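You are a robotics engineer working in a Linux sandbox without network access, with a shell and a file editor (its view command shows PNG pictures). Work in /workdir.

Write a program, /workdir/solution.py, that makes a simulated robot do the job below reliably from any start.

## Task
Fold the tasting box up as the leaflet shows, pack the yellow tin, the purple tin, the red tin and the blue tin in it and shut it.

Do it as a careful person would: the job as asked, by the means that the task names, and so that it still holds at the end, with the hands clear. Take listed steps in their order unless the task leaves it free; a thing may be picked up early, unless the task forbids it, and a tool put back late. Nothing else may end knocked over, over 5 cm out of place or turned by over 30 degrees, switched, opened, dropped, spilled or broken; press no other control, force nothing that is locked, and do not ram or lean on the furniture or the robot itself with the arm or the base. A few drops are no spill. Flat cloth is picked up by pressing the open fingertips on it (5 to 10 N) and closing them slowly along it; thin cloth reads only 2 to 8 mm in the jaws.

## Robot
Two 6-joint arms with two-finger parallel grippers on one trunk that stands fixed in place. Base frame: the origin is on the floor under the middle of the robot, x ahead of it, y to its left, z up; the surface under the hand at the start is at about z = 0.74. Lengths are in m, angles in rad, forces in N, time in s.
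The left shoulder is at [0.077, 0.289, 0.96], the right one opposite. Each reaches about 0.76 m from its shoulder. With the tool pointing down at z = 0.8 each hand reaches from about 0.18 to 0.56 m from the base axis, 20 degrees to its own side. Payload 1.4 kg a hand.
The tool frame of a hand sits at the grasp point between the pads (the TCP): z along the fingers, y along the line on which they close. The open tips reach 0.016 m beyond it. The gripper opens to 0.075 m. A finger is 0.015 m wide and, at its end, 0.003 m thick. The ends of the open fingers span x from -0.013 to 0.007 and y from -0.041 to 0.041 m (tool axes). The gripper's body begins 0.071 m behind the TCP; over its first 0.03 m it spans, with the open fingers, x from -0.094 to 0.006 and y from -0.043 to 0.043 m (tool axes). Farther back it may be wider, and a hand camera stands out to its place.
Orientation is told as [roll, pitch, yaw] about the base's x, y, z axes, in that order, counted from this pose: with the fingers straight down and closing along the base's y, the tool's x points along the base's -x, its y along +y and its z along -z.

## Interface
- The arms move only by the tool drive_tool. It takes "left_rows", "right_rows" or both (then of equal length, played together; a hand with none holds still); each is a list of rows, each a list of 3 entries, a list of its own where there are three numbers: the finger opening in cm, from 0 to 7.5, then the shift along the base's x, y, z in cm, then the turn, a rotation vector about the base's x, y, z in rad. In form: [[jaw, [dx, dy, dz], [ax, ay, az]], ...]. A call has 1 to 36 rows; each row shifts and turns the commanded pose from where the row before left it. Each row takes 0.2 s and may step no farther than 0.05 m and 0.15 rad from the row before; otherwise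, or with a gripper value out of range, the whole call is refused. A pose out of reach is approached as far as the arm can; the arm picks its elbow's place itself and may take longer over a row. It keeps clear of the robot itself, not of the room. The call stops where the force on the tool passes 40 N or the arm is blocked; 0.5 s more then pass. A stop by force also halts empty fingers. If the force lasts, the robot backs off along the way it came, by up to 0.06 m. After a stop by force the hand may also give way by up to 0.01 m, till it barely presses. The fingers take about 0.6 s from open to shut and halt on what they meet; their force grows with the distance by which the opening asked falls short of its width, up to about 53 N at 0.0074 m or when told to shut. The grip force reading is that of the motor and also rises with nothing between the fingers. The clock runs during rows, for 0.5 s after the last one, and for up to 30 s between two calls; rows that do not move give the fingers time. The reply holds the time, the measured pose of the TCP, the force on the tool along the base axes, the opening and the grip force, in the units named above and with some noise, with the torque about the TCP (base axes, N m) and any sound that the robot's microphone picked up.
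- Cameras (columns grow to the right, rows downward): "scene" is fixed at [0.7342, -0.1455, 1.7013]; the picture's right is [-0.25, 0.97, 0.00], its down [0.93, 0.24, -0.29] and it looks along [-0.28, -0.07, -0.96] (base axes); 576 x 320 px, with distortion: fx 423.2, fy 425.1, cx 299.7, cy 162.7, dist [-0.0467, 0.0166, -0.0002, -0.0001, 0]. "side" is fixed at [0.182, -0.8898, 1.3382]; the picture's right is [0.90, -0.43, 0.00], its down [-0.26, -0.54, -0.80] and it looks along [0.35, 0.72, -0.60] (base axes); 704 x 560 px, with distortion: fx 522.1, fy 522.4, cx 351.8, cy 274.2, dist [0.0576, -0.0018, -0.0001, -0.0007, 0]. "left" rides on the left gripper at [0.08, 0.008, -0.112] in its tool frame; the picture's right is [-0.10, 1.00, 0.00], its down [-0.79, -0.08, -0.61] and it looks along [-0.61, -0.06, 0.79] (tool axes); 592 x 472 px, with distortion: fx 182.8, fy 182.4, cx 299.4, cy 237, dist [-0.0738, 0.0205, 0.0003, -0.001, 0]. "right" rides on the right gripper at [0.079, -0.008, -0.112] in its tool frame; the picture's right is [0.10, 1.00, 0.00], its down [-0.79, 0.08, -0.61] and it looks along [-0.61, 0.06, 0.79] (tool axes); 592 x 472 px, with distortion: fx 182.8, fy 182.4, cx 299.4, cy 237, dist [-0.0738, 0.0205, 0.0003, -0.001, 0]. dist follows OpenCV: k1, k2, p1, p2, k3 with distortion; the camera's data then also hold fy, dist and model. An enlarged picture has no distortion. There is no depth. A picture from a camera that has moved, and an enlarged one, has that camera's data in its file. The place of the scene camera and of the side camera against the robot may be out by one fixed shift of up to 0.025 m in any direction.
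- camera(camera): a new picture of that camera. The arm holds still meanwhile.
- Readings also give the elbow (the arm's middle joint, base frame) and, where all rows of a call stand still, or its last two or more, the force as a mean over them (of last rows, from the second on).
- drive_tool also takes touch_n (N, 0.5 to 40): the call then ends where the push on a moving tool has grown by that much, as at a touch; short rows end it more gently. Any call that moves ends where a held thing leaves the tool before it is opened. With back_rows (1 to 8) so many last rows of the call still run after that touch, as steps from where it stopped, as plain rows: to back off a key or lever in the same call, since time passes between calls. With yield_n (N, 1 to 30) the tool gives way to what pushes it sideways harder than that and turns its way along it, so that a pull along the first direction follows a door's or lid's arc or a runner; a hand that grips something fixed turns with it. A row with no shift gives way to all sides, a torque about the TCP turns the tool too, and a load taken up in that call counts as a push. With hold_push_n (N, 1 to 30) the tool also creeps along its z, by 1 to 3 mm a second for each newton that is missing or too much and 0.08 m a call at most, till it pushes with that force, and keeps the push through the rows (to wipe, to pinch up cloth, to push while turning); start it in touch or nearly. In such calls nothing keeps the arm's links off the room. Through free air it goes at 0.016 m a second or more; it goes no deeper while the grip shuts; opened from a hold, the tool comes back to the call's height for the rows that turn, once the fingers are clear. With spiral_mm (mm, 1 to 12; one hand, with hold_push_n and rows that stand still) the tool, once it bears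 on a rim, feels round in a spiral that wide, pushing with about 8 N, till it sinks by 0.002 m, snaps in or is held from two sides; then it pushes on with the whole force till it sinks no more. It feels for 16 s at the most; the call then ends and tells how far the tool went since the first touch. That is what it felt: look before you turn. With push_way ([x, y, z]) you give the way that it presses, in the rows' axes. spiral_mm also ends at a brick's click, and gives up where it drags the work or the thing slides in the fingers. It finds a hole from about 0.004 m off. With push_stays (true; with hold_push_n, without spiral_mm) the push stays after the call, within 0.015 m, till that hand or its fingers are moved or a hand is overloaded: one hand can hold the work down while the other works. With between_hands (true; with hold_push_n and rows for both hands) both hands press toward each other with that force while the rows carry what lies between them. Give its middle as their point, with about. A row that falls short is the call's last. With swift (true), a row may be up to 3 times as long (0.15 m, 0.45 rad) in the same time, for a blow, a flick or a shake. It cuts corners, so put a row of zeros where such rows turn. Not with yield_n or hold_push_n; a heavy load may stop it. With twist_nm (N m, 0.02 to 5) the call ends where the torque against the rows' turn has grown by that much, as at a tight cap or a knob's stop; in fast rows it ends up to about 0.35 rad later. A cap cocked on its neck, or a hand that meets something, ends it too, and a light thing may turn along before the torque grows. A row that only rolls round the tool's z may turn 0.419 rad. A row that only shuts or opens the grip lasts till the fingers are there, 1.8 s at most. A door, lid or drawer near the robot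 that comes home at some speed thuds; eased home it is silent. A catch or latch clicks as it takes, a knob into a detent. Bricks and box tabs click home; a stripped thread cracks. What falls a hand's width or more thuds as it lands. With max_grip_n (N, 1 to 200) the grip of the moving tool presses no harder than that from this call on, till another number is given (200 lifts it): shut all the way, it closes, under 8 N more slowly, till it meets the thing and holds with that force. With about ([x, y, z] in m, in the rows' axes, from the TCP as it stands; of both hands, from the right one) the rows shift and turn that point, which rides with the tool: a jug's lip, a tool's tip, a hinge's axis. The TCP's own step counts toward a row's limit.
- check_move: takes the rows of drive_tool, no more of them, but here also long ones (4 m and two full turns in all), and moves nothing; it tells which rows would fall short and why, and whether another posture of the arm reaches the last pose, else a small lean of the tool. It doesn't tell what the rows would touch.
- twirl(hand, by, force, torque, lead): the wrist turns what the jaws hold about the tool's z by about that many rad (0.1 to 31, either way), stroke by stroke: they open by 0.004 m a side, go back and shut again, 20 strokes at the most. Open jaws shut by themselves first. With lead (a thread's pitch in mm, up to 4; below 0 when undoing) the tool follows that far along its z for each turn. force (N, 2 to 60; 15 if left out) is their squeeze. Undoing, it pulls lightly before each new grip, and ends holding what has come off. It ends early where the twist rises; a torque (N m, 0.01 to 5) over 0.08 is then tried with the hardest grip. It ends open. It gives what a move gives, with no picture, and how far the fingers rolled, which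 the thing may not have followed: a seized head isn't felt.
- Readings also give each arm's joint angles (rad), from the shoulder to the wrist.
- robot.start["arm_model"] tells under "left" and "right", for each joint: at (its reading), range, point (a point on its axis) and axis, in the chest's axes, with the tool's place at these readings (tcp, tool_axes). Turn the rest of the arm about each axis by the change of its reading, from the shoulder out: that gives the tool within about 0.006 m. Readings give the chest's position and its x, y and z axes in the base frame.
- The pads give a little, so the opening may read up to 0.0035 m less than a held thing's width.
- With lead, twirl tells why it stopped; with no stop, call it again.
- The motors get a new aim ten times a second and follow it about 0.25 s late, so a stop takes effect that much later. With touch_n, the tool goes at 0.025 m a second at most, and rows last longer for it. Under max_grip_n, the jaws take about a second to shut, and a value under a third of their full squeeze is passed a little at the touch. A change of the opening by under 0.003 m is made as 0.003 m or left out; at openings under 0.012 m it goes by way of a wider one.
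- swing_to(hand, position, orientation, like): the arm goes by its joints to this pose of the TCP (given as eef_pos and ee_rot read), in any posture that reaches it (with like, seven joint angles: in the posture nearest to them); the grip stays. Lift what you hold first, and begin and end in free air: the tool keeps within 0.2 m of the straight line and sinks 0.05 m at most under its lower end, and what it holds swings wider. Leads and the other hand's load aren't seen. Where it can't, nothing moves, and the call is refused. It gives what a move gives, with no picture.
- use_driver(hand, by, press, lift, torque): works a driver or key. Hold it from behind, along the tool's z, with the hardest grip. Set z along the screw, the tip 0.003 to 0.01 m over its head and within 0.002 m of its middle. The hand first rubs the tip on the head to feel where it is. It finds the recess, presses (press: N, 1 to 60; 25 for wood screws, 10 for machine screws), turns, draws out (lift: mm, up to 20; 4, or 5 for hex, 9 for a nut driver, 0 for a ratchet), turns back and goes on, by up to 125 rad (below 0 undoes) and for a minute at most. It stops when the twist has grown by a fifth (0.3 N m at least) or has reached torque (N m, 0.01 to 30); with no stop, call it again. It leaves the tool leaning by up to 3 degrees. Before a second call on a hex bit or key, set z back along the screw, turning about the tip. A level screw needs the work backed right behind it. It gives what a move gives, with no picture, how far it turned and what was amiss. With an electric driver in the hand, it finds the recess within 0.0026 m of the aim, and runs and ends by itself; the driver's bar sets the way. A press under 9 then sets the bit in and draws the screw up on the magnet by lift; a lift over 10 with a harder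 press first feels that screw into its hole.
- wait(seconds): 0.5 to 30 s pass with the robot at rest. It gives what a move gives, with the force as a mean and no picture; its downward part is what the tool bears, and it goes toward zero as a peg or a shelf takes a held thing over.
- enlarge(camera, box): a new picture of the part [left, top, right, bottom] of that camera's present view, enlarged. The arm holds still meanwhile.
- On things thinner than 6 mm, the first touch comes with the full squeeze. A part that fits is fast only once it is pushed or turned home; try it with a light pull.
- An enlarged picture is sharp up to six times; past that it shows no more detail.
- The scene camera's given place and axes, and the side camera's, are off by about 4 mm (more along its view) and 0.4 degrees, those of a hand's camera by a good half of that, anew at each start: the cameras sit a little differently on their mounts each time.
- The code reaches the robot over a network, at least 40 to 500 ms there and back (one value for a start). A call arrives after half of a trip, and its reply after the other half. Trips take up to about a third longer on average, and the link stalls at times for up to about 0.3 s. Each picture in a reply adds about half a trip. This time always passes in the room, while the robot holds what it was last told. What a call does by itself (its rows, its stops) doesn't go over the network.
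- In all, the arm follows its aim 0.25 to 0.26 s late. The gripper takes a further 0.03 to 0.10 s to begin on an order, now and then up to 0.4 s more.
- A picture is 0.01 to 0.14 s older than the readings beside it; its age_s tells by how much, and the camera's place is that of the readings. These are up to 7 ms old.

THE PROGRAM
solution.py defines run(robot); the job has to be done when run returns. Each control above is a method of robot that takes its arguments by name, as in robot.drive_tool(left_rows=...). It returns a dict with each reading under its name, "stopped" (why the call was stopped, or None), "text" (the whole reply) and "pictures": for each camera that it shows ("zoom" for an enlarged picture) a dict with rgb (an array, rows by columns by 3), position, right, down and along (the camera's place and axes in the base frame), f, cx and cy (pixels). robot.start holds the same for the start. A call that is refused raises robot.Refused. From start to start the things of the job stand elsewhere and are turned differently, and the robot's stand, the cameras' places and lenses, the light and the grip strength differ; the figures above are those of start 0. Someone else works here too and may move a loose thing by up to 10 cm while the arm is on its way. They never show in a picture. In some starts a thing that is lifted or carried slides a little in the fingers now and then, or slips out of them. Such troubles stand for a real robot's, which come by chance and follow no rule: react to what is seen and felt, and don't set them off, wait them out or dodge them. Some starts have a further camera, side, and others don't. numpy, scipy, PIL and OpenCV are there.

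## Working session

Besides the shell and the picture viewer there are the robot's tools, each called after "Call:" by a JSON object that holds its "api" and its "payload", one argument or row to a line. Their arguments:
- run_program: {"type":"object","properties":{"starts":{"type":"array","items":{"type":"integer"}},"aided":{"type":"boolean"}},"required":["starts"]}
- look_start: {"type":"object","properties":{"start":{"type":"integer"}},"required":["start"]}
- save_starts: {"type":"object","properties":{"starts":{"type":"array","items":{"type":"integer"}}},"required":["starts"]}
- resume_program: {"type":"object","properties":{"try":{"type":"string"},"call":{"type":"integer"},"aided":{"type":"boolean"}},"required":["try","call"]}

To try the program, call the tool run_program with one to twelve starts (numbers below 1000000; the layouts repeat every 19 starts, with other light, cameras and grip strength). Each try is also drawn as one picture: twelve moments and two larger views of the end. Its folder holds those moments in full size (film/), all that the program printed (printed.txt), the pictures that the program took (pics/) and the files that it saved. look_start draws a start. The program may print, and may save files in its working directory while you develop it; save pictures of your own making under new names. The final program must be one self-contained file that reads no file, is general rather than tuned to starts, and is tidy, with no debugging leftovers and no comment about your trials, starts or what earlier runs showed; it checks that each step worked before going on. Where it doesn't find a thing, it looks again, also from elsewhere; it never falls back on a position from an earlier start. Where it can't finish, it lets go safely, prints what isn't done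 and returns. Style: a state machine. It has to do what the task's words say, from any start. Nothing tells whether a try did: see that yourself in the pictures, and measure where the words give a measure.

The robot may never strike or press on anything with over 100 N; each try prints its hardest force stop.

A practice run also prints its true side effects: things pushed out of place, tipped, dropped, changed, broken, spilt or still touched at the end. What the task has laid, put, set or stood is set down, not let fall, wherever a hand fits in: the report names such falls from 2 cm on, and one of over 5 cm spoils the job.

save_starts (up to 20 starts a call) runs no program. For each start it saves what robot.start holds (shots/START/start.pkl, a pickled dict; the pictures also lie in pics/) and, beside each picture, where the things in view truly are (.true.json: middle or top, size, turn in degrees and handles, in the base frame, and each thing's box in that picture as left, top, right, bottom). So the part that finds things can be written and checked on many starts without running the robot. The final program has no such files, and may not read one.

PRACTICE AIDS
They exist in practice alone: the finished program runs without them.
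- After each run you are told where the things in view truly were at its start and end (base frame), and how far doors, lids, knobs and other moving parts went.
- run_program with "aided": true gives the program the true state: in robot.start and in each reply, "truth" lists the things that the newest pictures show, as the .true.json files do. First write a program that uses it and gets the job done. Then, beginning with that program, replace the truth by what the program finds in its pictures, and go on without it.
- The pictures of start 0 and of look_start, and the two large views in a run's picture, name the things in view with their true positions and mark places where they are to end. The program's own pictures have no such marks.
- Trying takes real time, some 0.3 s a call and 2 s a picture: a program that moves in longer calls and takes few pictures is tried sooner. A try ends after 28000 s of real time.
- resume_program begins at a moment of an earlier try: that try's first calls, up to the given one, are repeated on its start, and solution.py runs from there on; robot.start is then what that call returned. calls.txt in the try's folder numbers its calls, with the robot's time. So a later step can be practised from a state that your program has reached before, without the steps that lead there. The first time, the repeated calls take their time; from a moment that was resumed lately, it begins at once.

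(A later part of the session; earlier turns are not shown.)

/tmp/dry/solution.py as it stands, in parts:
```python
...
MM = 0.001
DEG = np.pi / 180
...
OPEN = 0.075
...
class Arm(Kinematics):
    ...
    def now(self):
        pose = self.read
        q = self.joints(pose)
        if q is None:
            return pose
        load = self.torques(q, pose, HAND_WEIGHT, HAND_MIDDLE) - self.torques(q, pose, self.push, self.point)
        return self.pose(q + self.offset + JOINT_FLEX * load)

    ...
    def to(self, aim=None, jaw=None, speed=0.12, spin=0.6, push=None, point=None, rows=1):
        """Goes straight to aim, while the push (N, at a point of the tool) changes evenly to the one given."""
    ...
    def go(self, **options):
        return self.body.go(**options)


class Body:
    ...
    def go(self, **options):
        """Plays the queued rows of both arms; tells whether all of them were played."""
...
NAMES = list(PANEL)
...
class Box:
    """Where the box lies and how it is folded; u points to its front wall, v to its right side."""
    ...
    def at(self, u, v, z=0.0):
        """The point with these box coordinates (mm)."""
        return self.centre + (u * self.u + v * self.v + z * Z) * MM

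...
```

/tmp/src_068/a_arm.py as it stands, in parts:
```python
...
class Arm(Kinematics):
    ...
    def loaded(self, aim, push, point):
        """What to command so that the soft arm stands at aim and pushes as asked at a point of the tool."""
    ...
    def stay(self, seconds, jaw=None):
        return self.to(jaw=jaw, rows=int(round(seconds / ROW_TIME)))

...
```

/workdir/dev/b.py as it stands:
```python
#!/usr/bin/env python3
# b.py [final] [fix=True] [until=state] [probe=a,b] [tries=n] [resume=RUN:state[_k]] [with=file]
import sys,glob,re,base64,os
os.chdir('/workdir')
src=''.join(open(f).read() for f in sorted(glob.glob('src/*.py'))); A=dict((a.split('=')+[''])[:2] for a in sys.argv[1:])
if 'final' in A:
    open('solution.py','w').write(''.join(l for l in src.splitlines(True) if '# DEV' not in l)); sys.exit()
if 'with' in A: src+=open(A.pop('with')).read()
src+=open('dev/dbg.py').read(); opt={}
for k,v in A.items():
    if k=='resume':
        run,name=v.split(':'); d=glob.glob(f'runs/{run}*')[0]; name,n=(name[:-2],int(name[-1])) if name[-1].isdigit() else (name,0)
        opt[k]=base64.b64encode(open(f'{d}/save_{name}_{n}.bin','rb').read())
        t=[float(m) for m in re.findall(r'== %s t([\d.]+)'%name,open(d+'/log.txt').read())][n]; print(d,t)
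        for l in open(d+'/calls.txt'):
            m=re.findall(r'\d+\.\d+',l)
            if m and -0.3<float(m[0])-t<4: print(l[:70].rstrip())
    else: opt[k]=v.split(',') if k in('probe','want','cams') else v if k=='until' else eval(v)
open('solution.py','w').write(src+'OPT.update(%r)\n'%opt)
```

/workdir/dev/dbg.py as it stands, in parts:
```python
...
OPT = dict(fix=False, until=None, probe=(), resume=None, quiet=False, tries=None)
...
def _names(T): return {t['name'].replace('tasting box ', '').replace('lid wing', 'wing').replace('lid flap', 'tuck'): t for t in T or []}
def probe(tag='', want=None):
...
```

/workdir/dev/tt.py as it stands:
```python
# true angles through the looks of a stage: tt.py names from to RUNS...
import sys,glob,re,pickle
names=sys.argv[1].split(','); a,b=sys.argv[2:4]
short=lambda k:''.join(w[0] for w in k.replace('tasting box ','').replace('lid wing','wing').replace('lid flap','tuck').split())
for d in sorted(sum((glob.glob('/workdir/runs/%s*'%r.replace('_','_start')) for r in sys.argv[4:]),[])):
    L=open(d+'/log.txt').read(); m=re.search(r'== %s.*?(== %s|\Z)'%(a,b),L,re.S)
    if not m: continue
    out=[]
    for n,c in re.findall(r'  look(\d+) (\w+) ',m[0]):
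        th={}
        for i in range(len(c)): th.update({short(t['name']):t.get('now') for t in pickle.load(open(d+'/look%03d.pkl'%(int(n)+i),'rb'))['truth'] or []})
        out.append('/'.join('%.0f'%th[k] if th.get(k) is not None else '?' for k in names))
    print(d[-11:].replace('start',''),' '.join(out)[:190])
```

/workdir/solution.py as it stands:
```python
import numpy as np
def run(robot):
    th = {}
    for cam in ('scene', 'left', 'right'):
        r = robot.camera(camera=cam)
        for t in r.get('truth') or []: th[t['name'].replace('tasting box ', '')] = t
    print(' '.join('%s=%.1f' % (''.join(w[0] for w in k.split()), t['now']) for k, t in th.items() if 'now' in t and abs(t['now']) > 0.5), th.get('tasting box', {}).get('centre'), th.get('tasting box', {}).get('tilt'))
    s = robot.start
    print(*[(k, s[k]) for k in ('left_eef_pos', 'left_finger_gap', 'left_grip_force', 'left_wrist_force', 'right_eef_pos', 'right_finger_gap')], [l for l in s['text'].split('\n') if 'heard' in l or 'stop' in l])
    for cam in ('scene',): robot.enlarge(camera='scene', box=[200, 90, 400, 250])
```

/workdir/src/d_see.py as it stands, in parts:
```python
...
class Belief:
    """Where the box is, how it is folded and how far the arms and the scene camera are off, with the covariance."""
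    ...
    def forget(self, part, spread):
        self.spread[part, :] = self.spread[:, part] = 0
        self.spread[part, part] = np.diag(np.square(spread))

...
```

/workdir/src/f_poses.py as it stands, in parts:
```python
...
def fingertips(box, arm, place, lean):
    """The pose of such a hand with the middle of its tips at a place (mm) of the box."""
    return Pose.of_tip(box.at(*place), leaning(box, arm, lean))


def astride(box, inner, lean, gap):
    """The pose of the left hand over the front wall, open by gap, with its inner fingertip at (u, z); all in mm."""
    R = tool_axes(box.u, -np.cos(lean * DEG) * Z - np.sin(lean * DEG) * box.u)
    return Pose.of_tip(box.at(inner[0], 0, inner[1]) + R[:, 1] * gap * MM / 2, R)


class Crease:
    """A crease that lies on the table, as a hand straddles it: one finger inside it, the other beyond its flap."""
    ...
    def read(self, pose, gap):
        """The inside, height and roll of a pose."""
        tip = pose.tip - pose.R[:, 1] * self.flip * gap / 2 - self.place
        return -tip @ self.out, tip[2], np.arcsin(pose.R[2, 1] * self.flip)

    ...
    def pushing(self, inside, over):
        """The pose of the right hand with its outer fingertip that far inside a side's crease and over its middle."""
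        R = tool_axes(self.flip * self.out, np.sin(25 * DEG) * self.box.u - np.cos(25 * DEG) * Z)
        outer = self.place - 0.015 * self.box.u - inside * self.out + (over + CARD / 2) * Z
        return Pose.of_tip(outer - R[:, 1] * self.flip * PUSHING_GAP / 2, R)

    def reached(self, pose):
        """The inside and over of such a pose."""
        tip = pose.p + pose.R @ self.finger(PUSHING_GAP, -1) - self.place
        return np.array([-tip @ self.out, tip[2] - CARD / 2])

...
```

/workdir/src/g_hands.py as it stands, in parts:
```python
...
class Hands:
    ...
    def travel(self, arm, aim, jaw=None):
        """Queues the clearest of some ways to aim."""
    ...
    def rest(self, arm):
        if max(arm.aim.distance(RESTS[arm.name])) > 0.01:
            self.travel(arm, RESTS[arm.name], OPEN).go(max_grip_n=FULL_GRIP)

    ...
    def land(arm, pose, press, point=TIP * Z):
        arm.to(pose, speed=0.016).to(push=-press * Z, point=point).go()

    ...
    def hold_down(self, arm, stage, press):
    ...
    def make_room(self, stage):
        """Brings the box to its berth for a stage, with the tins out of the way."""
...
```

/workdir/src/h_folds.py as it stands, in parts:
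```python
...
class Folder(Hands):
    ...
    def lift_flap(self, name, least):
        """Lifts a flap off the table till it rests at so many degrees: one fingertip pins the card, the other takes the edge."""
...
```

```bash
cd /workdir && awk '/== front_wall/{f=1} f' runs/070_start44/log.txt | head -48 | cut -c1-190; echo; for d in runs/073_* runs/070_*; do echo "$d $(grep -m1 -B3 '== seat_tabs' $d/log.txt | grep 'roll_front L' | tail -1 | cut -c1-100) $(awk '/== seat_tabs/{f=1} f' $d/log.txt | grep -m7 'seat_tabs L' | awk '{printf "%s ", $4}')"; done
```

```text
== front_wall t424.5 cpu 41
 427 rest<front_wall L g74.9/0 at 362,112,161 P 0,0,0 F -1,-3,1 off 0,-3,-3
 431 lift_flap R g74.9/0 at 157,9,70 P 0,0,0 F -4,2,-0 off 1,-1,2
  look54 zr q0.95 0.359 -0.068 86 err -7 4 -0 lfe=84~1/80
 434 meet_edge R g74.9/0 at 156,10,11 P 0,0,0 F 1,0,0 off 1,-0,2
 436 land<meet_edge R g74.5/0 at 157,12,2 P 0,0,-24 F -2,-0,24 off 2,2,2
 438 meet_edge R g69.2/4 at 156,11,2 P 0,0,-24 F 1,-1,24 off 3,1,1
 448 roll_edge R g45.2/7 at 157,11,18 P 0,0,-26 F 5,2,22 off 10,1,-3
 451 lift_flap R g74.9/0 at 156,8,61 P 0,0,0 F -8,5,0 off 1,-2,2
 454 lift_flap R g74.9/0 at 45,11,80 P 0,0,0 F -0,0,0 off 0,1,-3
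  look56 zr q0.90 0.360 -0.068 86 err -6 3 -0 iw=14~3/12
 458 hold_down R g0.0/37 at -30,15,91 P 0,0,0 F 1,-2,-2 off 0,-0,-2
 460 hold_down R g0.0/37 at -29,13,14 P 0,0,0 F 1,-0,0 off 1,-2,2
 462 land<hold_down R g0.0/37 at -30,15,2 P 0,0,-25 F 0,0,25 off 0,0,-1
 465 roll_front L g0.0/42 at 190,0,58 P 0,0,0 F 0,4,1 off 0,0,-2 R g0.0/37 at -30,16,2 P 0,0,-25 F 3,1,23 off 0,0,-1
  look58 zl q0.91 0.359 -0.069 86 err -7 2 -0 lfe=84~1/80
 468 roll_front L g0.0/43 at 198,-2,12 P 0,0,0 F -1,0,-0 off -2,-2,0
 470 land<roll_front L g0.0/42 at 197,-1,1 P 0,0,-2 F 1,-1,3 off -1,-1,0
 479 roll_front L g36.9/6 at 62,-0,50 P 0,0,-6 F 0,2,14 off -8,-0,27
 481 roll_front L g26.2/3 at 68,-1,37 P 0,0,-3 F -1,-0,8 off -4,-1,18
   * t483 stopped in row 4 (left hand): the held thing left the tool; the commanded pose is now the measured one
     stop l cmd-read [ -1.14    0.961 -22.924] [ 0.018 -0.01  -0.002] F [ 0.9 -0.2 -0.2] gap 0.0217 2.8
 485 roll_front L g20.5/6 at 70,-2,32 P 0,0,0 F 2,-0,5 off -3,-2,14
   * t487 stopped in row 4 (left hand): the held thing left the tool; the commanded pose is now the measured one
     stop l cmd-read [ -1.361  -0.266 -11.306] [ 0.014 -0.002 -0.001] F [-0.4  1.   1. ] gap 0.0156 5.3
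 489 roll_front L g15.2/4 at 72,-2,32 P 0,0,2 F 1,-1,4 off -2,-2,14
== seat_tabs t488.7
 492 seat_tabs L g12.5/8 at 75,-3,31 P 0,0,0 F -0,-1,6 off -2,-3,13
 494 seat_tabs L g8.7/19 at 76,-2,30 P 0,0,0 F 1,-0,2 off -1,-2,12
 496 seat_tabs L g21.7/0 at 74,-2,22 P 0,0,0 F -0,3,2 off -10,-2,7
 498 seat_tabs L g22.4/4 at 84,-2,15 P 8,0,-4 F -5,2,1 off -0,-2,0 R g0.0/37 at -30,17,1 P -5,-0,-25 F 4,-0,29 off -2,2,-2
 501 seat_tabs L g22.8/6 at 84,-2,14 P 13,0,-6 F -12,1,4 off -0,-2,-1 R g0.0/37 at -31,19,-2 P -8,-0,-25 F 8,2,28 off -2,4,-5
 504 seat_tabs L g23.2/8 at 84,-1,13 P 17,0,-8 F -17,1,7 off -0,-1,-2 R g0.0/37 at -31,18,-2 P -10,-0,-25 F 10,3,28 off -2,4,-5
 506 seat_tabs L g23.6/10 at 84,-1,12 P 20,0,-9 F -18,1,8 off 0,-1,-3 R g0.0/37 at -30,18,-2 P -12,-0,-25 F 10,-0,28 off -2,4,-5
 509 seat_tabs L g23.6/10 at 84,-1,12 P 22,0,-10 F -21,1,9 off 0,-1,-3 R g0.0/37 at -30,18,-2 P -13,-0,-25 F 12,3,28 off -1,4,-5
 511 seat_tabs L g22.4/5 at 84,-2,14 P 10,0,-4 F -8,0,5 off 0,-2,-1 R g0.0/37 at -30,17,-1 P -6,-0,-25 F 6,-1,28 off -1,3,-4
 514 seat_tabs L g21.7/0 at 77,-1,15 P 0,0,0 F 0,2,-0 off -7,-1,-0 R g0.0/37 at -30,16,1 P 0,0,-25 F -0,0,28 off -1,1,-2
 516 seat_tabs L g21.7/0 at 80,3,62 P 0,0,0 F 1,2,-2 off 1,3,-8
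 518 press_wall_top L g0.0/42 at 74,-0,64 P 0,0,0 F -0,0,1 off -1,-0,4
 520 land<press_wall_top L g0.0/42 at 73,-1,58 P 0,0,-4 F 1,1,6 off -2,-1,4
 523 press_wall_top L g0.0/43 at 72,-1,54 P 0,0,-23 F -1,-1,23 off -3,-1,-0
 525 press_wall_top L g0.0/42 at 75,3,68 P 0,0,0 F -2,-2,-1 off 0,3,-6
 527 press_wall_top L g0.0/42 at 73,39,62 P 0,0,0 F 2,1,3 off -2,-1,2
 528 land<press_wall_top L g0.0/42 at 73,38,59 P 0,0,-4 F -0,0,5 off -2,-2,5
 532 press_wall_top L g0.0/42 at 71,39,54 P 0,0,-23 F -0,-2,23 off -4,-1,0
 534 press_wall_top L g0.0/42 at 75,43,68 P 0,0,0 F -2,-0,-1 off 0,3,-6
 536 press_wall_top L g0.0/42 at 71,-40,64 P 0,0,0 F -0,-1,1 off -4,0,4
 538 land<press_wall_top L g0.0/42 at 70,-39,63 P 0,0,-4 F 0,1,7 off -5,1,9

runs/073_start44  559 roll_front L g36.1/1 at 67,-1,16 P 0,0,-6 F -0,-1,2 off -3,-1,-7 g26.2/2 g22.0/1 g17.5/0 g9.1/13 g22.0/1 g22.8/4 g23.2/6 
runs/073_start48  486 roll_front L g36.1/2 at 67,-1,16 P 0,0,-6 F 0,1,1 off -3,-1,-7 g26.3/1 g21.0/2 g16.4/8 g13.3/8 g8.7/26 g21.8/0 g22.4/3 
runs/073_start49  396 roll_front L g35.8/0 at 64,1,24 P 0,0,-6 F -0,1,4 off -6,1,1 g26.0/2 g21.8/9 g21.0/28 g21.0/10 g19.6/18 g18.2/30 g17.4/39 
runs/073_start50  478 roll_front L g35.6/0 at 65,0,18 P 0,0,-6 F 0,0,2 off -5,0,-5 g26.0/2 g22.4/10 g19.2/15 g18.4/11 g10.4/16 g8.8/30 g21.6/0 
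runs/073_start51  449 roll_front L g35.8/1 at 65,1,22 P 0,0,-6 F -0,1,4 off -5,1,-1 g26.0/2 g22.4/12 g19.9/22 g19.3/9 g15.7/18 g8.7/26 g21.8/0 
runs/073_start52  454 roll_front L g35.9/0 at 67,-1,24 P 0,0,-6 F 0,-0,4 off -3,-1,1 g26.2/2 g21.1/2 g18.0/9 g17.5/10 g15.6/18 g8.7/27 g21.8/0 
runs/073_start53  516 roll_front L g37.2/0 at 67,-1,20 P 0,0,-6 F 1,0,3 off -3,-1,-3 g26.0/1 g21.0/2 g17.4/8 g15.1/9 g8.7/21 g22.1/1 g22.4/4 
runs/073_start54  528 roll_front L g35.9/1 at 63,-1,24 P 0,0,-6 F 0,-0,4 off -7,-1,1 g26.2/2 g21.0/4 g20.2/24 g19.9/11 g19.3/21 g18.9/28 g18.3/32 
runs/073_start55  549 roll_front L g35.5/0 at 64,2,20 P 0,0,-6 F -2,-0,4 off -6,2,-3 g26.2/4 g20.2/6 g18.6/17 g18.2/15 g15.7/19 g8.6/26 g21.8/0 
runs/073_start56  413 roll_front L g34.7/1 at 65,0,20 P 0,0,-6 F 1,1,4 off -5,0,-3 g25.2/2 g21.1/1 g16.0/18 g15.6/11 g8.8/22 g21.8/0 g22.4/4 
runs/073_start59  532 roll_front L g36.0/1 at 65,-1,21 P 0,0,-6 F -1,0,4 off -5,-1,-2 g26.3/2 g20.9/11 g19.0/19 g18.7/8 g16.6/18 g8.7/29 g21.7/0 
runs/073_start60  478 roll_front L g35.8/1 at 65,-1,18 P 0,0,-6 F 1,-0,2 off -5,-1,-5 g26.2/1 g22.6/14 g19.8/16 g19.7/9 g9.9/15 g8.6/29 g21.8/0 
runs/070_start38  518 roll_front L g16.6/0 at 74,0,20 P 0,0,2 F -1,1,-1 off -0,0,2 g8.8/18 g22.0/1 g22.7/4 g23.0/7 g23.2/8 g23.6/9 g23.9/10 
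runs/070_start39  469 roll_front L g18.9/21 at 71,-1,22 P 0,0,2 F 1,3,-2 off -3,-1,4 g18.6/10 g17.3/20 g8.9/26 g21.9/0 g22.7/4 g23.0/6 g21.9/0 
runs/070_start40  505 roll_front L g18.2/10 at 71,1,18 P 0,0,2 F 1,0,-2 off -3,1,-0 g17.8/8 g11.0/15 g21.8/1 g22.4/4 g23.0/6 g23.2/8 g23.4/9 
runs/070_start41  471 roll_front L g16.9/2 at 75,0,18 P 0,0,2 F -1,-0,-4 off 1,0,0 g9.2/6 g21.8/0 g22.5/4 g23.0/6 g23.2/8 g23.7/10 g23.7/9 
runs/070_start42  640 roll_front L g16.6/6 at 72,-4,18 P 0,0,2 F 3,2,-2 off -2,-4,-0 g13.3/8 g8.9/21 g21.9/0 g22.6/4 g22.9/7 g23.2/8 g21.9/0 
runs/070_start43  479 roll_front L g17.1/2 at 74,-1,19 P 0,0,2 F -2,-3,-2 off -1,-1,1 g8.7/32 g21.7/0 g22.4/4 g22.8/6 g23.2/8 g23.6/8 g23.6/10 
runs/070_start44  489 roll_front L g15.2/4 at 72,-2,32 P 0,0,2 F 1,-1,4 off -2,-2,14 g12.5/8 g8.7/19 g21.7/0 g22.4/4 g22.8/6 g23.2/8 g23.6/10 
runs/070_start45  484 roll_front L g18.3/10 at 73,1,22 P 0,0,2 F 2,2,-2 off -1,1,4 g18.1/9 g15.0/18 g8.7/30 g21.7/0 g22.3/3 g22.8/6 g23.2/8 
runs/070_start46  538 roll_front L g16.0/4 at 74,1,17 P 0,0,2 F 2,0,-3 off -0,1,-1 g12.9/8 g8.5/33 g21.8/0 g22.4/3 g22.8/6 g23.1/8 g23.5/9 
runs/070_start47  480 roll_front L g21.3/27 at 71,2,22 P 0,0,2 F 1,2,-2 off -4,2,4 g21.3/12 g19.9/18 g19.2/27 g17.1/33 g22.4/1 g21.7/0 g14.3/7 
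```

```bash
cd /workdir && sed "s/'%.0f'%th/'%.1f'%th/; s/\[:190\]/[:260]/" dev/tt.py > /tmp/tt1.py && python3 /tmp/tt1.py rs,ls back_ears seat_tabs 073_48 073_50 073_52 073_54 073_56 073_60; python3 /tmp/tt1.py rs,rbe,rfe back_ears seat_tabs 073_48 073_50 073_52; sed -n 222,236p runs/076_start110/calls.txt | tr '\n' ';'
```

```text
073_48 ?/? 91.7/85.9 91.7/85.7 91.7/85.7 85.7/85.7 ?/? 85.7/85.7 85.7/85.3 85.7/85.3 85.7/84.0 85.7/84.0 86.0/83.9 86.0/83.9 86.3/83.9 86.3/83.9 86.3/86.5 86.3/86.4
073_50 ?/? 92.0/90.1 92.0/86.1 92.0/86.1 85.8/86.0 ?/? 85.8/86.0 85.8/84.1 85.8/84.1 85.8/84.5 85.8/84.5 86.3/84.5 86.3/84.5 86.7/84.5 86.7/84.5 86.7/90.3 86.7/90.3
073_52 ?/? ?/? 89.9/91.8 89.9/85.8 89.9/85.8 85.4/85.8 ?/? 85.4/85.8 85.4/86.2 85.4/86.2 85.4/86.3 85.4/86.3 86.4/86.3 86.4/86.3 86.5/86.3 86.5/86.3 86.5/91.9 86.5/91.9
073_54 ?/? 91.6/90.6 91.6/85.7 91.6/85.7 86.0/85.7 ?/? ?/? 86.0/85.7 86.0/85.7 86.0/85.7 86.0/85.7 86.0/85.7 85.8/85.7 85.8/85.7 85.8/91.4 85.8/91.4
073_56 ?/? 90.4/86.5 90.4/85.7 90.4/85.7 86.2/85.7 ?/? ?/? 86.2/85.7 86.2/85.5 86.2/85.5 86.2/85.6 86.2/85.6 86.6/85.6 86.6/85.6 86.8/85.6 86.8/85.6 86.8/87.2 86.8/87.1
073_60 ?/? 92.0/90.9 92.0/84.6 92.0/84.6 85.0/84.6 85.0/84.6 86.1/84.6 ?/? 86.1/84.6 86.1/84.4 86.1/84.4 86.2/84.4 86.2/84.4 86.0/84.4 86.0/84.4 86.0/88.2 86.0/88.2
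073_48 ?/-38.8/-38.8 91.7/?/-38.8 91.7/-38.8/-38.8 91.7/-38.8/-38.8 85.7/84.3/-38.8 ?/84.3/-38.8 85.7/84.3/-38.7 85.7/84.3/-38.7 85.7/84.3/-38.7 85.7/84.3/-38.7 85.7/84.3/-38.7 86.0/84.3/38.4 86.0/84.3/38.4 86.3/84.3/84.1 86.3/84.3/84.1 86.3/84.0/83.9 86.3/84.0/83.9
073_50 ?/-39.7/-39.7 92.0/?/-39.7 92.0/-39.7/-39.7 92.0/-39.7/-39.7 85.8/84.9/-39.7 ?/84.9/-39.7 85.8/84.9/-39.7 85.8/84.9/-39.6 85.8/84.9/-39.6 85.8/84.9/-39.6 85.8/84.9/-39.6 86.3/84.9/55.7 86.3/84.9/55.7 86.7/84.9/84.2 86.7/84.9/84.2 86.7/84.7/84.0 86.7/84.7/84.0
073_52 ?/-33.8/-33.8 ?/-33.8/-33.8 89.9/?/-33.8 89.9/-33.8/-33.8 89.9/-33.8/-33.8 85.4/84.5/-33.8 ?/84.5/-33.8 85.4/84.5/-33.8 85.4/84.5/-33.8 85.4/84.5/-33.8 85.4/84.5/-33.8 85.4/84.5/-33.8 86.4/84.5/56.9 86.4/84.5/56.9 86.5/84.5/84.3 86.5/84.5/84.3 86.5/84.3/84.1 8
222 492.9 s drive_tool;223 493.1 s enlarge;224 493.4 s camera;225 495.5 s drive_tool;226 497.4 s drive_tool;227 499.8 s drive_tool;228 501.9 s drive_tool;229 502.1 s enlarge;230 502.5 s camera;231 504.3 s drive_tool;232 506.1 s drive_tool;233 514.5 s drive_tool;234 515.8 s drive_tool;235 518.1 s drive_tool;236 519.9 s drive_tool;
```

```bash
cd /workdir && cat > dev/x_roll.py <<'E'

def fresh(job):
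    th = {}
    for cam in ('scene', 'left', 'right'): th.update(_names(job.body.robot.camera(camera=cam).get('truth')))
    t = th['tasting box']; b = job.eyes.belief
    b.box = Box(*t['centre'][:2], (t['yaw'] - 90) * DEG, {k: v['now'] * DEG for k, v in th.items() if 'now' in v and k in NAMES})
    b.forget(Belief.BOX, [0.004, 0.004, 0.01])
    r = job.right; r.push = -25 * Z; r.aim = r.now; r.sent = r.command = r.loaded(r.aim, r.push, r.point); r.jaw = 0; r.afloat = False
    job.left.astray = True
    class T:
        def gap(self, b): return np.ones(len(b))
        def margin(self, p): return np.ones(np.shape(p)[:-1])
    job.eyes.table = None
    for place in ((130, 0, 118), (150, 60, 90)):
        job.travel(job.left, fingertips(job.box, job.left, place, 25), OPEN).go(max_grip_n=FULL_GRIP); job.see(job.left)

def experiment(job):
    if not OPT['resume']: fresh(job)
    self = job; left = self.left; W = ['fw', 'wt', 'iw', 'rs', 'ls', 'lfe', 'rfe']
    self.travel(left, astride(self.box, (190, 60), 38, 0), 0).go(max_grip_n=FULL_GRIP)
    self.see(left)
    box, self.body.clicks = self.box, 0
    box = box.place(*box.at(OPT.get('du', 0), 0)[:2], box.yaw)
    left.to(astride(box, (200, 12), 36, 0), speed=0.08).go()
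    self.land(left, astride(box, (198, 1), 36, 0), 2)
    left.to(astride(box, (180, 2), 36, 0), push=-Z - 2 * box.u, speed=0.04)
    for k, (inner, lean, gap, inward, upward) in enumerate(OPT.get('path') or [
            ((166, 14), 40, 0, 3.5, 0.5), ((150, 36), 48, 0, 3.5, 0.6), ((128, 62), 55, 25, 3.3, 0.5), ((101, 80), 55, 50, 2.8, -0.8),
            ((66, 87), 55, 50, 2, -0.5), ((43, 68), 42, 56, 3, -3), ((39, 53), 24, 52, 3, -5), ((42, 38), 8, 47, 2, -6),
            ((52, 23), 0, 36, 0, -6)]):
        left.to(astride(box, inner, lean, gap), jaw=gap * MM, push=upward * Z - inward * box.u, speed=0.04, spin=0.35)
        if k >= 2: left.go(); probe(str(inner), W)
    for l in _LOG[-16:]:
        if 'true' in l or ' L g' in l: print(l.strip()[:120])
E
python3 dev/b.py resume=073_start48:roll_front with=dev/x_roll.py cams=scene,left
```

```text
Traceback (most recent call last):
  File "/workdir/dev/b.py", line 13, in <module>
    opt[k]=base64.b64encode(open(f'{d}/save_{name}_{n}.bin','rb').read())
                            ~~~~^^^^^^^^^^^^^^^^^^^^^^^^^^^^^^^^^
FileNotFoundError: [Errno 2] No such file or directory: 'runs/073_start48/save_roll_front_0.bin'
```

```bash
cd /workdir && python3 - <<'E'
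s=open('dev/x_roll.py').read()
s=s.replace("    if not OPT['resume']: fresh(job)\n","""    if not OPT['resume']: fresh(job)
    else:
        job.make_room('front wall'); job.rest(job.left); job.lift_flap('inner wall', 8); probe('lifted', ['rs', 'ls', 'lbe', 'rbe', 'iw']); print(_LOG[-1])
        job.hold_down(job.right, 'front wall', 25); job.right.go(); probe('held', ['rs', 'ls', 'lbe', 'rbe', 'iw']); print(_LOG[-1])
""")
open('dev/x_roll.py','w').write(s)
E
python3 dev/b.py resume=073_start48:front_wall with=dev/x_roll.py cams=scene,left
```

```text
runs/073_start48 431.7
190 431.7 s drive_tool
191 434.4 s drive_tool
```

Call:
{"api": "resume_program", "payload": {
  "try": "073_start48",
  "call": 190,
  "aided": true
}}

```text
start 48: the program ran to its end; ended at 491 s after 41 calls; force stops 0; side effects: tasting box is still touched; tasting box front is still touched; tasting box inner is still touched; picture: runs/082_start48/film.png
truly, at the start (base frame, m): tasting box middle [0.327, -0.184, 0.741], turned -177.0 degrees; tin middle [0.552, -0.016, 0.756], turned 121.0 degrees; tasting box inside top [0.327, -0.186, 0.743], turned -177.0 degrees; tin middle [0.399, 0.101, 0.756], turned 126.0 degrees; tin middle [0.483, 0.222, 0.756], turned 147.0 degrees; tin middle [0.438, 0.015, 0.756], turned -96.0 degrees; tasting box back wall middle [0.333, -0.291, 0.741], turned to -0.0 degrees (shut 90.0, open 0.0); tasting box inner wall middle [0.318, -0.021, 0.741], turned to 0.0 degrees (shut 90.0, open 0.0); tasting box left side middle [0.434, -0.178, 0.741], turned to -0.0 degrees (shut 90.0, open 0.0); tasting box right side middle [0.221, -0.19, 0.741], turned to -0.0 degrees (shut 90.0, open 0.0); tasting box left back ear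 middle [0.439, -0.284, 0.741], turned to 0.0 degrees (shut 90.0, open 0.0); tasting box right back ear middle [0.227, -0.296, 0.741], turned to 0.0 degrees (shut 90.0, open 0.0); tasting box wall top middle [0.32, -0.049, 0.741], turned to -0.0 degrees (shut 90.0, open 0.0); tasting box front wall middle [0.321, -0.077, 0.741], turned to -0.0 degrees (shut 90.0, open 0.0); tasting box left front ear middle [0.428, -0.071, 0.741], turned to -0.0 degrees (shut 90.0, open 0.0); tasting box right front ear middle [0.215, -0.083, 0.741], turned to -0.0 degrees (shut 90.0, open 0.0)
truly, at the end (base frame, m): tasting box middle [0.356, -0.096, 0.741], turned 177.0 degrees; tin middle [0.574, 0.2, 0.756], turned 142.0 degrees; tasting box inside top [0.356, -0.098, 0.743], turned 177.0 degrees; tin middle [0.305, 0.176, 0.756], turned 129.0 degrees; tin middle [0.483, 0.222, 0.756], turned 147.0 degrees; tin middle [0.491, 0.138, 0.756], turned -79.0 degrees; tasting box inner wall middle [0.36, -0.034, 0.772], turned to 57.8 degrees (shut 90.0, open 0.0); tasting box front wall middle [0.361, -0.014, 0.767], turned to 87.9 degrees (shut 90.0, open 0.0); tasting box wall top middle [0.361, -0.017, 0.792], turned to 88.3 degrees (shut 90.0, open 0.0); tasting box left front ear middle [0.413, -0.021, 0.767], turned to 89.5 degrees (shut 90.0, open 0.0); tasting box right front ear middle [0.308, -0.015, 0.767], turned to 89.5 degrees (shut 90.0, open 0.0); tasting box right back ear middle [0.297, -0.174, 0.767], turned to 84.2 degrees (shut 90.0, open 0.0); tasting box back wall middle [0.35, -0.203, 0.741], turned to 0.0 degrees (shut 90.0, open 0.0); tasting box right side middle [0.274, -0.091, 0.767], turned to 89.3 degrees (shut 90.0, open 0.0); tasting box left back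 ear middle [0.405, -0.18, 0.767], turned to 84.8 degrees (shut 90.0, open 0.0); tasting box left side middle [0.438, -0.101, 0.767], turned to 89.3 degrees (shut 90.0, open 0.0)
truly, parts that move: tasting box back wall turns from 90 (shut) to 0 (open) degrees: -0 at the start, -0.1 to 0.1 on the way, 0 at the end; tasting box inner wall turns from 90 (shut) to 0 (open) degrees: 0 at the start, 0 to 57.8 on the way, 57.8 at the end; tasting box left side turns from 90 (shut) to 0 (open) degrees: -0 at the start, -0 to 146.1 on the way, 89.3 at the end; tasting box right side turns from 90 (shut) to 0 (open) degrees: -0 at the start, -0 to 160 on the way, 89.3 at the end; tasting box left back ear turns from 90 (shut) to 0 (open) degrees: 0 at the start, -27.5 to 146.5 on the way, 84.8 at the end; tasting box right back ear turns from 90 (shut) to 0 (open) degrees: 0 at the start, -75.3 to 145.6 on the way, 84.2 at the end; tasting box wall top turns from 90 (shut) to 0 (open) degrees: -0 at the start, -0 to 88.3 on the way, 88.3 at the end; tasting box front wall turns from 90 (shut) to 0 (open) degrees: -0 at the start, -0.1 to 90.8 on the way, 87.9 at the end
      true lifted rs=86.3 ls=86.5 iw=11.7 rbe=84.2 lbe=84.8 tab u 187.63 z 14.76 [0.356, -0.096] tilt 0
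      true held rbe=84.2 rs=86.3 lbe=84.8 ls=86.5  [0.356, -0.096] tilt 0
474 experiment L g0.0/41 at 200,-3,16 P 0,0,0 F 1,-0,1 off -0,-3,4
476 land<experiment L g0.0/40 at 202,-3,1 P 0,0,-2 F 1,1,4 off 4,-3,-0
479 experiment L g24.8/0 at 136,-1,51 P -3,0,0 F 2,-3,-3 off 1,-1,-1
true (128, 62) iw=20.1 wt=11.9 fw=45.4 rs=86.3 lfe=82.7 rfe=83.9 ls=85.7 tab u 131.47 z 92.57 [0.356, -0.096] tilt 0
481 experiment L g49.8/0 at 117,1,57 P -3,0,-1 F 2,-1,-0 off 2,1,-3
true (101, 80) wt=11.9 iw=20.1 fw=66.7 rs=85.7 rfe=86.5 lfe=85.8 ls=84.1 tab u 94.98 z 104.50 [0.356, -0.096] tilt 0
483 experiment L g49.8/0 at 82,0,65 P -2,0,-0 F 3,-0,-1 off 2,0,-2
true (66, 87) wt=11.1 iw=19.6 fw=89.6 rfe=89.6 lfe=89.5 rs=85.7 ls=83.8 tab u 54.92 z 102.24 [0.356, -0.096] tilt 0
485 experiment L g55.9/0 at 65,-0,52 P -3,0,-3 F 4,4,3 off 1,-0,2
true (43, 68) wt=39.9 iw=29.9 fw=90.8 rfe=94.1 lfe=93.5 rs=85.6 ls=83.8 tab u 28.32 z 73.68 [0.356, -0.096] tilt 0
487 experiment L g51.8/1 at 60,-1,44 P -3,0,-5 F 1,-2,2 off -3,-1,1
true (39, 53) wt=63.1 iw=31.1 fw=90.7 lfe=96.7 rfe=95.4 rs=85.7 ls=85.0 tab u 23.99 z 50.25 [0.356, -0.096] tilt 0
489 experiment L g46.9/0 at 61,-2,35 P -2,0,-6 F 2,1,4 off -5,-2,0
true (42, 38) iw=49.3 wt=66.2 fw=90.6 lfe=94.6 rfe=94.7 rs=86.5 ls=86.4 tab u 28.92 z 31.91 [0.356, -0.096] tilt 0
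490 experiment L g36.1/1 at 67,-2,18 P 0,0,-6 F 3,3,3 off -3,-2,-5
true (52, 23) iw=57.8 fw=87.9 wt=88.3 lfe=89.5 rfe=89.5 rs=89.3 ls=89.3 tab u 46.49 z 10.83 [0.356, -0.096] tilt 0
END FRONT_WALL t490 real 65 cpu 3 looks 67
```

```bash
cd /workdir && ls runs/082_start48/pics/*.png | sed 's/.*\///' | tr '\n' ' '; grep look runs/082_start48/log.txt | cut -c1-100
```

```text
231_scene.png 232_zoom.png 233_right.png 242_zoom.png 244_right.png 245_scene.png 250_scene.png 251_left.png 253_zoom.png 254_left.png 258_scene.png 260_scene.png 262_scene.png 264_scene.png 266_scene.png 268_scene.png 270_scene.png   look62 zr q0.86 0.360 -0.091 87 err 6 1 -0 
  look64 zr q0.88 0.363 -0.095 86 err 7 1 -1 iw=16~3/12
  look66 zl q0.92 0.361 -0.097 87 err 5 -1 -0 
END FRONT_WALL t490 real 65 cpu 3 looks 67
```

```bash
cd /workdir && python3 - <<'E'
import cv2,numpy as np
ims=[]
for n in ('233_right','244_right','254_left'):
    im=cv2.imread(f'runs/082_start48/pics/{n}.png').astype(float); im=np.clip(im*120/np.median(im),0,255).astype(np.uint8)
    ims.append(im[:330])
cv2.imwrite('/tmp/m.png',np.hstack(ims))
E
```

```text
(no output)
```

View /tmp/m.png

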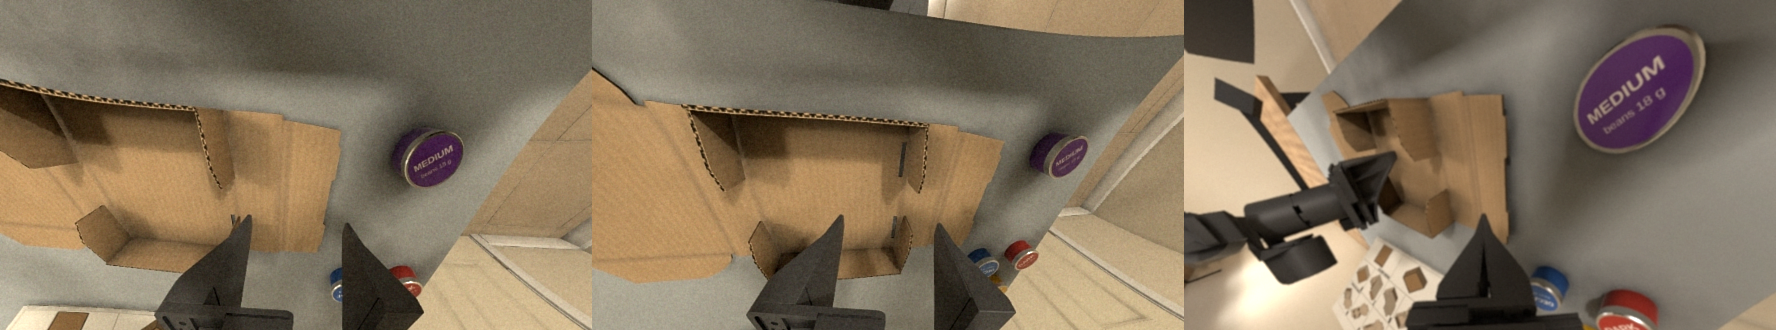

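```bash
cd /workdir && cat > dev/x_side.py <<'E'

def experiment(job):
    self = job; r = job.right; W = ['rs', 'rbe', 'rfe']
    c = Crease(self.box, 'right side')
    self.travel(r, c.pushing(-0.015, 0.075), PUSHING_GAP).go(max_grip_n=FULL_GRIP)
    self.hold_down(self.left, 'right side', 20); self.see(r); c = Crease(self.box, 'right side')
    r.to(c.pushing(-0.015, 0.04), speed=0.06).go()
    for ins in (-6, -3, 0, 3, 6, 10, 14, -12):
        r.to(c.pushing(ins * MM, 0.04), rows=3).stay(0.4).go(); probe(str(ins), W)
        print(_LOG[-1].strip()[:60], '%.1f' % (c.reached(r.now)[0] / MM), r.force)
E
python3 dev/b.py resume=073_start48:front_wall with=dev/x_side.py cams=scene,right >/dev/null
```

```text
(no output)
```

Call:
{"api": "resume_program", "payload": {
  "try": "073_start48",
  "call": 190,
  "aided": true
}}

```text
start 48: the program crashed; ended at 435 s after 1 calls; force stops 0; side effects: none; picture: runs/083_start48/film.png
truly, at the start (base frame, m): tasting box middle [0.327, -0.184, 0.741], turned -177.0 degrees; tin middle [0.552, -0.016, 0.756], turned 121.0 degrees; tasting box inside top [0.327, -0.186, 0.743], turned -177.0 degrees; tin middle [0.399, 0.101, 0.756], turned 126.0 degrees; tin middle [0.483, 0.222, 0.756], turned 147.0 degrees; tin middle [0.438, 0.015, 0.756], turned -96.0 degrees; tasting box back wall middle [0.333, -0.291, 0.741], turned to -0.0 degrees (shut 90.0, open 0.0); tasting box inner wall middle [0.318, -0.021, 0.741], turned to 0.0 degrees (shut 90.0, open 0.0); tasting box left side middle [0.434, -0.178, 0.741], turned to -0.0 degrees (shut 90.0, open 0.0); tasting box right side middle [0.221, -0.19, 0.741], turned to -0.0 degrees (shut 90.0, open 0.0); tasting box left back ear middle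 [0.439, -0.284, 0.741], turned to 0.0 degrees (shut 90.0, open 0.0); tasting box right back ear middle [0.227, -0.296, 0.741], turned to 0.0 degrees (shut 90.0, open 0.0); tasting box wall top middle [0.32, -0.049, 0.741], turned to -0.0 degrees (shut 90.0, open 0.0); tasting box front wall middle [0.321, -0.077, 0.741], turned to -0.0 degrees (shut 90.0, open 0.0); tasting box left front ear middle [0.428, -0.071, 0.741], turned to -0.0 degrees (shut 90.0, open 0.0); tasting box right front ear middle [0.215, -0.083, 0.741], turned to -0.0 degrees (shut 90.0, open 0.0)
truly, at the end (base frame, m): tasting box middle [0.354, -0.092, 0.742], turned 177.0 degrees; tin middle [0.574, 0.2, 0.756], turned 142.0 degrees; tasting box inside top [0.354, -0.094, 0.743], turned 177.0 degrees; tin middle [0.305, 0.176, 0.756], turned 129.0 degrees; tin middle [0.483, 0.222, 0.756], turned 147.0 degrees; tin middle [0.491, 0.138, 0.756], turned -79.0 degrees; tasting box right front ear middle [0.305, -0.008, 0.768], turned to 84.1 degrees (shut 90.0, open 0.0); tasting box right back ear middle [0.294, -0.17, 0.768], turned to 84.3 degrees (shut 90.0, open 0.0); tasting box right side middle [0.271, -0.088, 0.767], turned to 86.3 degrees (shut 90.0, open 0.0); tasting box front wall middle [0.36, 0.014, 0.742], turned to 0.1 degrees (shut 90.0, open 0.0); tasting box back wall middle [0.348, -0.199, 0.742], turned to 0.0 degrees (shut 90.0, open 0.0); tasting box wall top middle [0.362, 0.043, 0.742], turned to 0.1 degrees (shut 90.0, open 0.0); tasting box left front ear middle [0.414, -0.014, 0.769], turned to 82.5 degrees (shut 90.0, open 0.0); tasting box left back ear middle [0.406, -0.176, 0.769], turned to 84.9 degrees (shut 90.0, open 0.0); tasting box inner wall middle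 [0.364, 0.07, 0.742], turned to 0.0 degrees (shut 90.0, open 0.0); tasting box left side middle [0.438, -0.097, 0.767], turned to 83.9 degrees (shut 90.0, open 0.0)
truly, parts that move: tasting box back wall turns from 90 (shut) to 0 (open) degrees: -0 at the start, -0 to -0 on the way, 0 at the end; tasting box inner wall turns from 90 (shut) to 0 (open) degrees: 0 at the start, 0 to 0 on the way, 0 at the end; tasting box left side turns from 90 (shut) to 0 (open) degrees: -0 at the start, -0 to 83.9 on the way, 83.9 at the end; tasting box right side turns from 90 (shut) to 0 (open) degrees: -0 at the start, -0 to 86.3 on the way, 86.3 at the end; tasting box left back ear turns from 90 (shut) to 0 (open) degrees: 0 at the start, 0 to 84.9 on the way, 84.9 at the end; tasting box right back ear turns from 90 (shut) to 0 (open) degrees: 0 at the start, 0 to 84.3 on the way, 84.3 at the end; tasting box wall top turns from 90 (shut) to 0 (open) degrees: -0 at the start, -0 to 0.1 on the way, 0.1 at the end; tasting box front wall turns from 90 (shut) to 0 (open) degrees: -0 at the start, -0 to 0.1 on the way, 0.1 at the end
Traceback (most recent call last):
  File "solution.py", line 2505, in run
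    try: globals().get('experiment', Job.run)(job)
         ~~~~~~~~~~~~~~~~~~~~~~~~~~~~~~~~~~~~^^^^^
  File "solution.py", line 2351, in experiment
    self.travel(r, c.pushing(-0.015, 0.075), PUSHING_GAP).go(max_grip_n=FULL_GRIP)
    ~~~~~~~~~~~~~~~~~~~~~~~~~~~~~~~~~~~~~~~~~~~~~~~~~~~~~~~~^^^^^^^^^^^^^^^^^^^^^^
  File "solution.py", line 364, in go
    self.body.go(**options)
    ~~~~~~~~~~~~^^^^^^^^^^^
  File "solution.py", line 2392, in _loud_go
    _go(self, carrying, **options)
    ~~~^^^^^^^^^^^^^^^^^^^^^^^^^^^
  File "solution.py", line 423, in go
    raise Trouble("the %s hand fell short" % short[1])
<run_path>.Trouble: the right hand fell short
```

```bash
cd /workdir && cat > dev/x_side.py <<'E'

def experiment(job):
    self = job; r = job.right; W = ['rs', 'rbe', 'rfe']
    try:
        self.travel(r, fingertips(self.box, r, (-30, 105, 90), 20), 0).go(max_grip_n=FULL_GRIP)
        self.hold_down(self.left, 'right side', 20); self.left.go()
        r.to(fingertips(self.box, r, (-30, 105, 44), 20), speed=0.06).go()
        for v in (98, 94, 91, 88, 85, 82, 78, 74, 105):
            r.to(fingertips(self.box, r, (-30, v, 44), 20), rows=3).stay(0.4).go(); probe(str(v), W)
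            print(_LOG[-1].strip()[:60], '%.1f' % ((r.now.tip - self.box.centre) @ self.box.v / MM), r.force)
    except Trouble as e: print(e)
E
python3 dev/b.py resume=073_start48:front_wall with=dev/x_side.py cams=scene,right >/dev/null
```

```text
(no output)
```

Call:
{"api": "resume_program", "payload": {
  "try": "073_start48",
  "call": 190,
  "aided": true
}}

```text
start 48: the program ran to its end; ended at 461 s after 24 calls; force stops 0; side effects: tasting box left front ear is still touched; picture: runs/084_start48/film.png
truly, at the start (base frame, m): tasting box middle [0.327, -0.184, 0.741], turned -177.0 degrees; tin middle [0.552, -0.016, 0.756], turned 121.0 degrees; tasting box inside top [0.327, -0.186, 0.743], turned -177.0 degrees; tin middle [0.399, 0.101, 0.756], turned 126.0 degrees; tin middle [0.483, 0.222, 0.756], turned 147.0 degrees; tin middle [0.438, 0.015, 0.756], turned -96.0 degrees; tasting box back wall middle [0.333, -0.291, 0.741], turned to -0.0 degrees (shut 90.0, open 0.0); tasting box inner wall middle [0.318, -0.021, 0.741], turned to 0.0 degrees (shut 90.0, open 0.0); tasting box left side middle [0.434, -0.178, 0.741], turned to -0.0 degrees (shut 90.0, open 0.0); tasting box right side middle [0.221, -0.19, 0.741], turned to -0.0 degrees (shut 90.0, open 0.0); tasting box left back ear middle [0.439, -0.284, 0.741], turned to 0.0 degrees (shut 90.0, open 0.0); tasting box right back ear middle [0.227, -0.296, 0.741], turned to 0.0 degrees (shut 90.0, open 0.0); tasting box wall top middle [0.32, -0.049, 0.741], turned to -0.0 degrees (shut 90.0, open 0.0); tasting box front wall middle [0.321, -0.077, 0.741], turned to -0.0 degrees (shut 90.0, open 0.0); tasting box left front ear middle [0.428, -0.071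, 0.741], turned to -0.0 degrees (shut 90.0, open 0.0); tasting box right front ear middle [0.215, -0.083, 0.741], turned to -0.0 degrees (shut 90.0, open 0.0)
truly, at the end (base frame, m): tasting box middle [0.357, -0.093, 0.742], turned 177.0 degrees; tin middle [0.574, 0.2, 0.756], turned 142.0 degrees; tasting box inside top [0.357, -0.095, 0.743], turned 177.0 degrees; tin middle [0.305, 0.176, 0.756], turned 129.0 degrees; tin middle [0.483, 0.222, 0.756], turned 147.0 degrees; tin middle [0.491, 0.138, 0.756], turned -79.0 degrees; tasting box right side middle [0.276, -0.089, 0.767], turned to 91.9 degrees (shut 90.0, open 0.0); tasting box left front ear middle [0.417, -0.012, 0.77], turned to 79.5 degrees (shut 90.0, open 0.0); tasting box front wall middle [0.362, 0.013, 0.742], turned to 0.5 degrees (shut 90.0, open 0.0); tasting box right front ear middle [0.309, -0.009, 0.766], turned to 84.0 degrees (shut 90.0, open 0.0); tasting box right back ear middle [0.3, -0.171, 0.766], turned to 84.3 degrees (shut 90.0, open 0.0); tasting box left side middle [0.442, -0.097, 0.766], turned to 82.4 degrees (shut 90.0, open 0.0); tasting box wall top middle [0.364, 0.042, 0.742], turned to 0.1 degrees (shut 90.0, open 0.0); tasting box left back ear middle [0.41, -0.177, 0.77], turned to 84.9 degrees (shut 90.0, open 0.0); tasting box inner wall middle [0.365, 0.07, 0.742], turned to 0.0 degrees (shut 90.0, open 0.0); tasting box back wall middle [0.352, -0.2, 0.742], turned to -0.1 degrees (shut 90.0, open 0.0)
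truly, parts that move: tasting box back wall turns from 90 (shut) to 0 (open) degrees: -0 at the start, -0.2 to -0 on the way, -0.1 at the end; tasting box inner wall turns from 90 (shut) to 0 (open) degrees: 0 at the start, 0 to 0 on the way, 0 at the end; tasting box left side turns from 90 (shut) to 0 (open) degrees: -0 at the start, -0 to 84.9 on the way, 82.4 at the end; tasting box right side turns from 90 (shut) to 0 (open) degrees: -0 at the start, -0 to 91.9 on the way, 91.9 at the end; tasting box left back ear turns from 90 (shut) to 0 (open) degrees: 0 at the start, 0 to 84.9 on the way, 84.9 at the end; tasting box right back ear turns from 90 (shut) to 0 (open) degrees: 0 at the start, 0 to 84.3 on the way, 84.3 at the end; tasting box wall top turns from 90 (shut) to 0 (open) degrees: -0 at the start, -0 to 0.1 on the way, 0.1 at the end; tasting box front wall turns from 90 (shut) to 0 (open) degrees: -0 at the start, -0 to 0.5 on the way, 0.5 at the end
true 98 rs=86.3 rbe=84.3 rfe=84.0  [0.355, -0.093] tilt 0 100.4 [-0.4  0.  -0.1]
true 94 rs=86.3 rbe=84.3 rfe=84.0  [0.355, -0.093] tilt 0 95.6 [ 0.  -1.4  0.8]
true 91 rs=86.3 rbe=84.3 rfe=84.0  [0.356, -0.093] tilt 0 93.3 [-1.6 -0.5  1.2]
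true 88 rs=88.0 rbe=84.3 rfe=84.0  [0.356, -0.093] tilt 0 91.3 [-2.7 -0.6  0.6]
true 85 rs=90.2 rbe=84.3 rfe=84.0  [0.356, -0.093] tilt 0 89.0 [-1.1  0.5 -0.1]
true 82 rs=91.9 rbe=84.3 rfe=84.0  [0.356, -0.093] tilt 0 87.2 [-1.6 -0.9  0.4]
true 78 rs=91.9 rbe=84.3 rfe=84.0  [0.356, -0.093] tilt 0 87.0 [-2.2 -0.8  1.9]
true 74 rs=91.9 rbe=84.3 rfe=84.0  [0.357, -0.093] tilt 0 86.7 [-3.5 -1.1  2.1]
true 105 rs=91.9 rfe=84.0 rbe=84.3  [0.357, -0.093] tilt 0 106.9 [ 0.   0.5 -0.1]
END FRONT_WALL t460 real 31 cpu 1 looks 60
```

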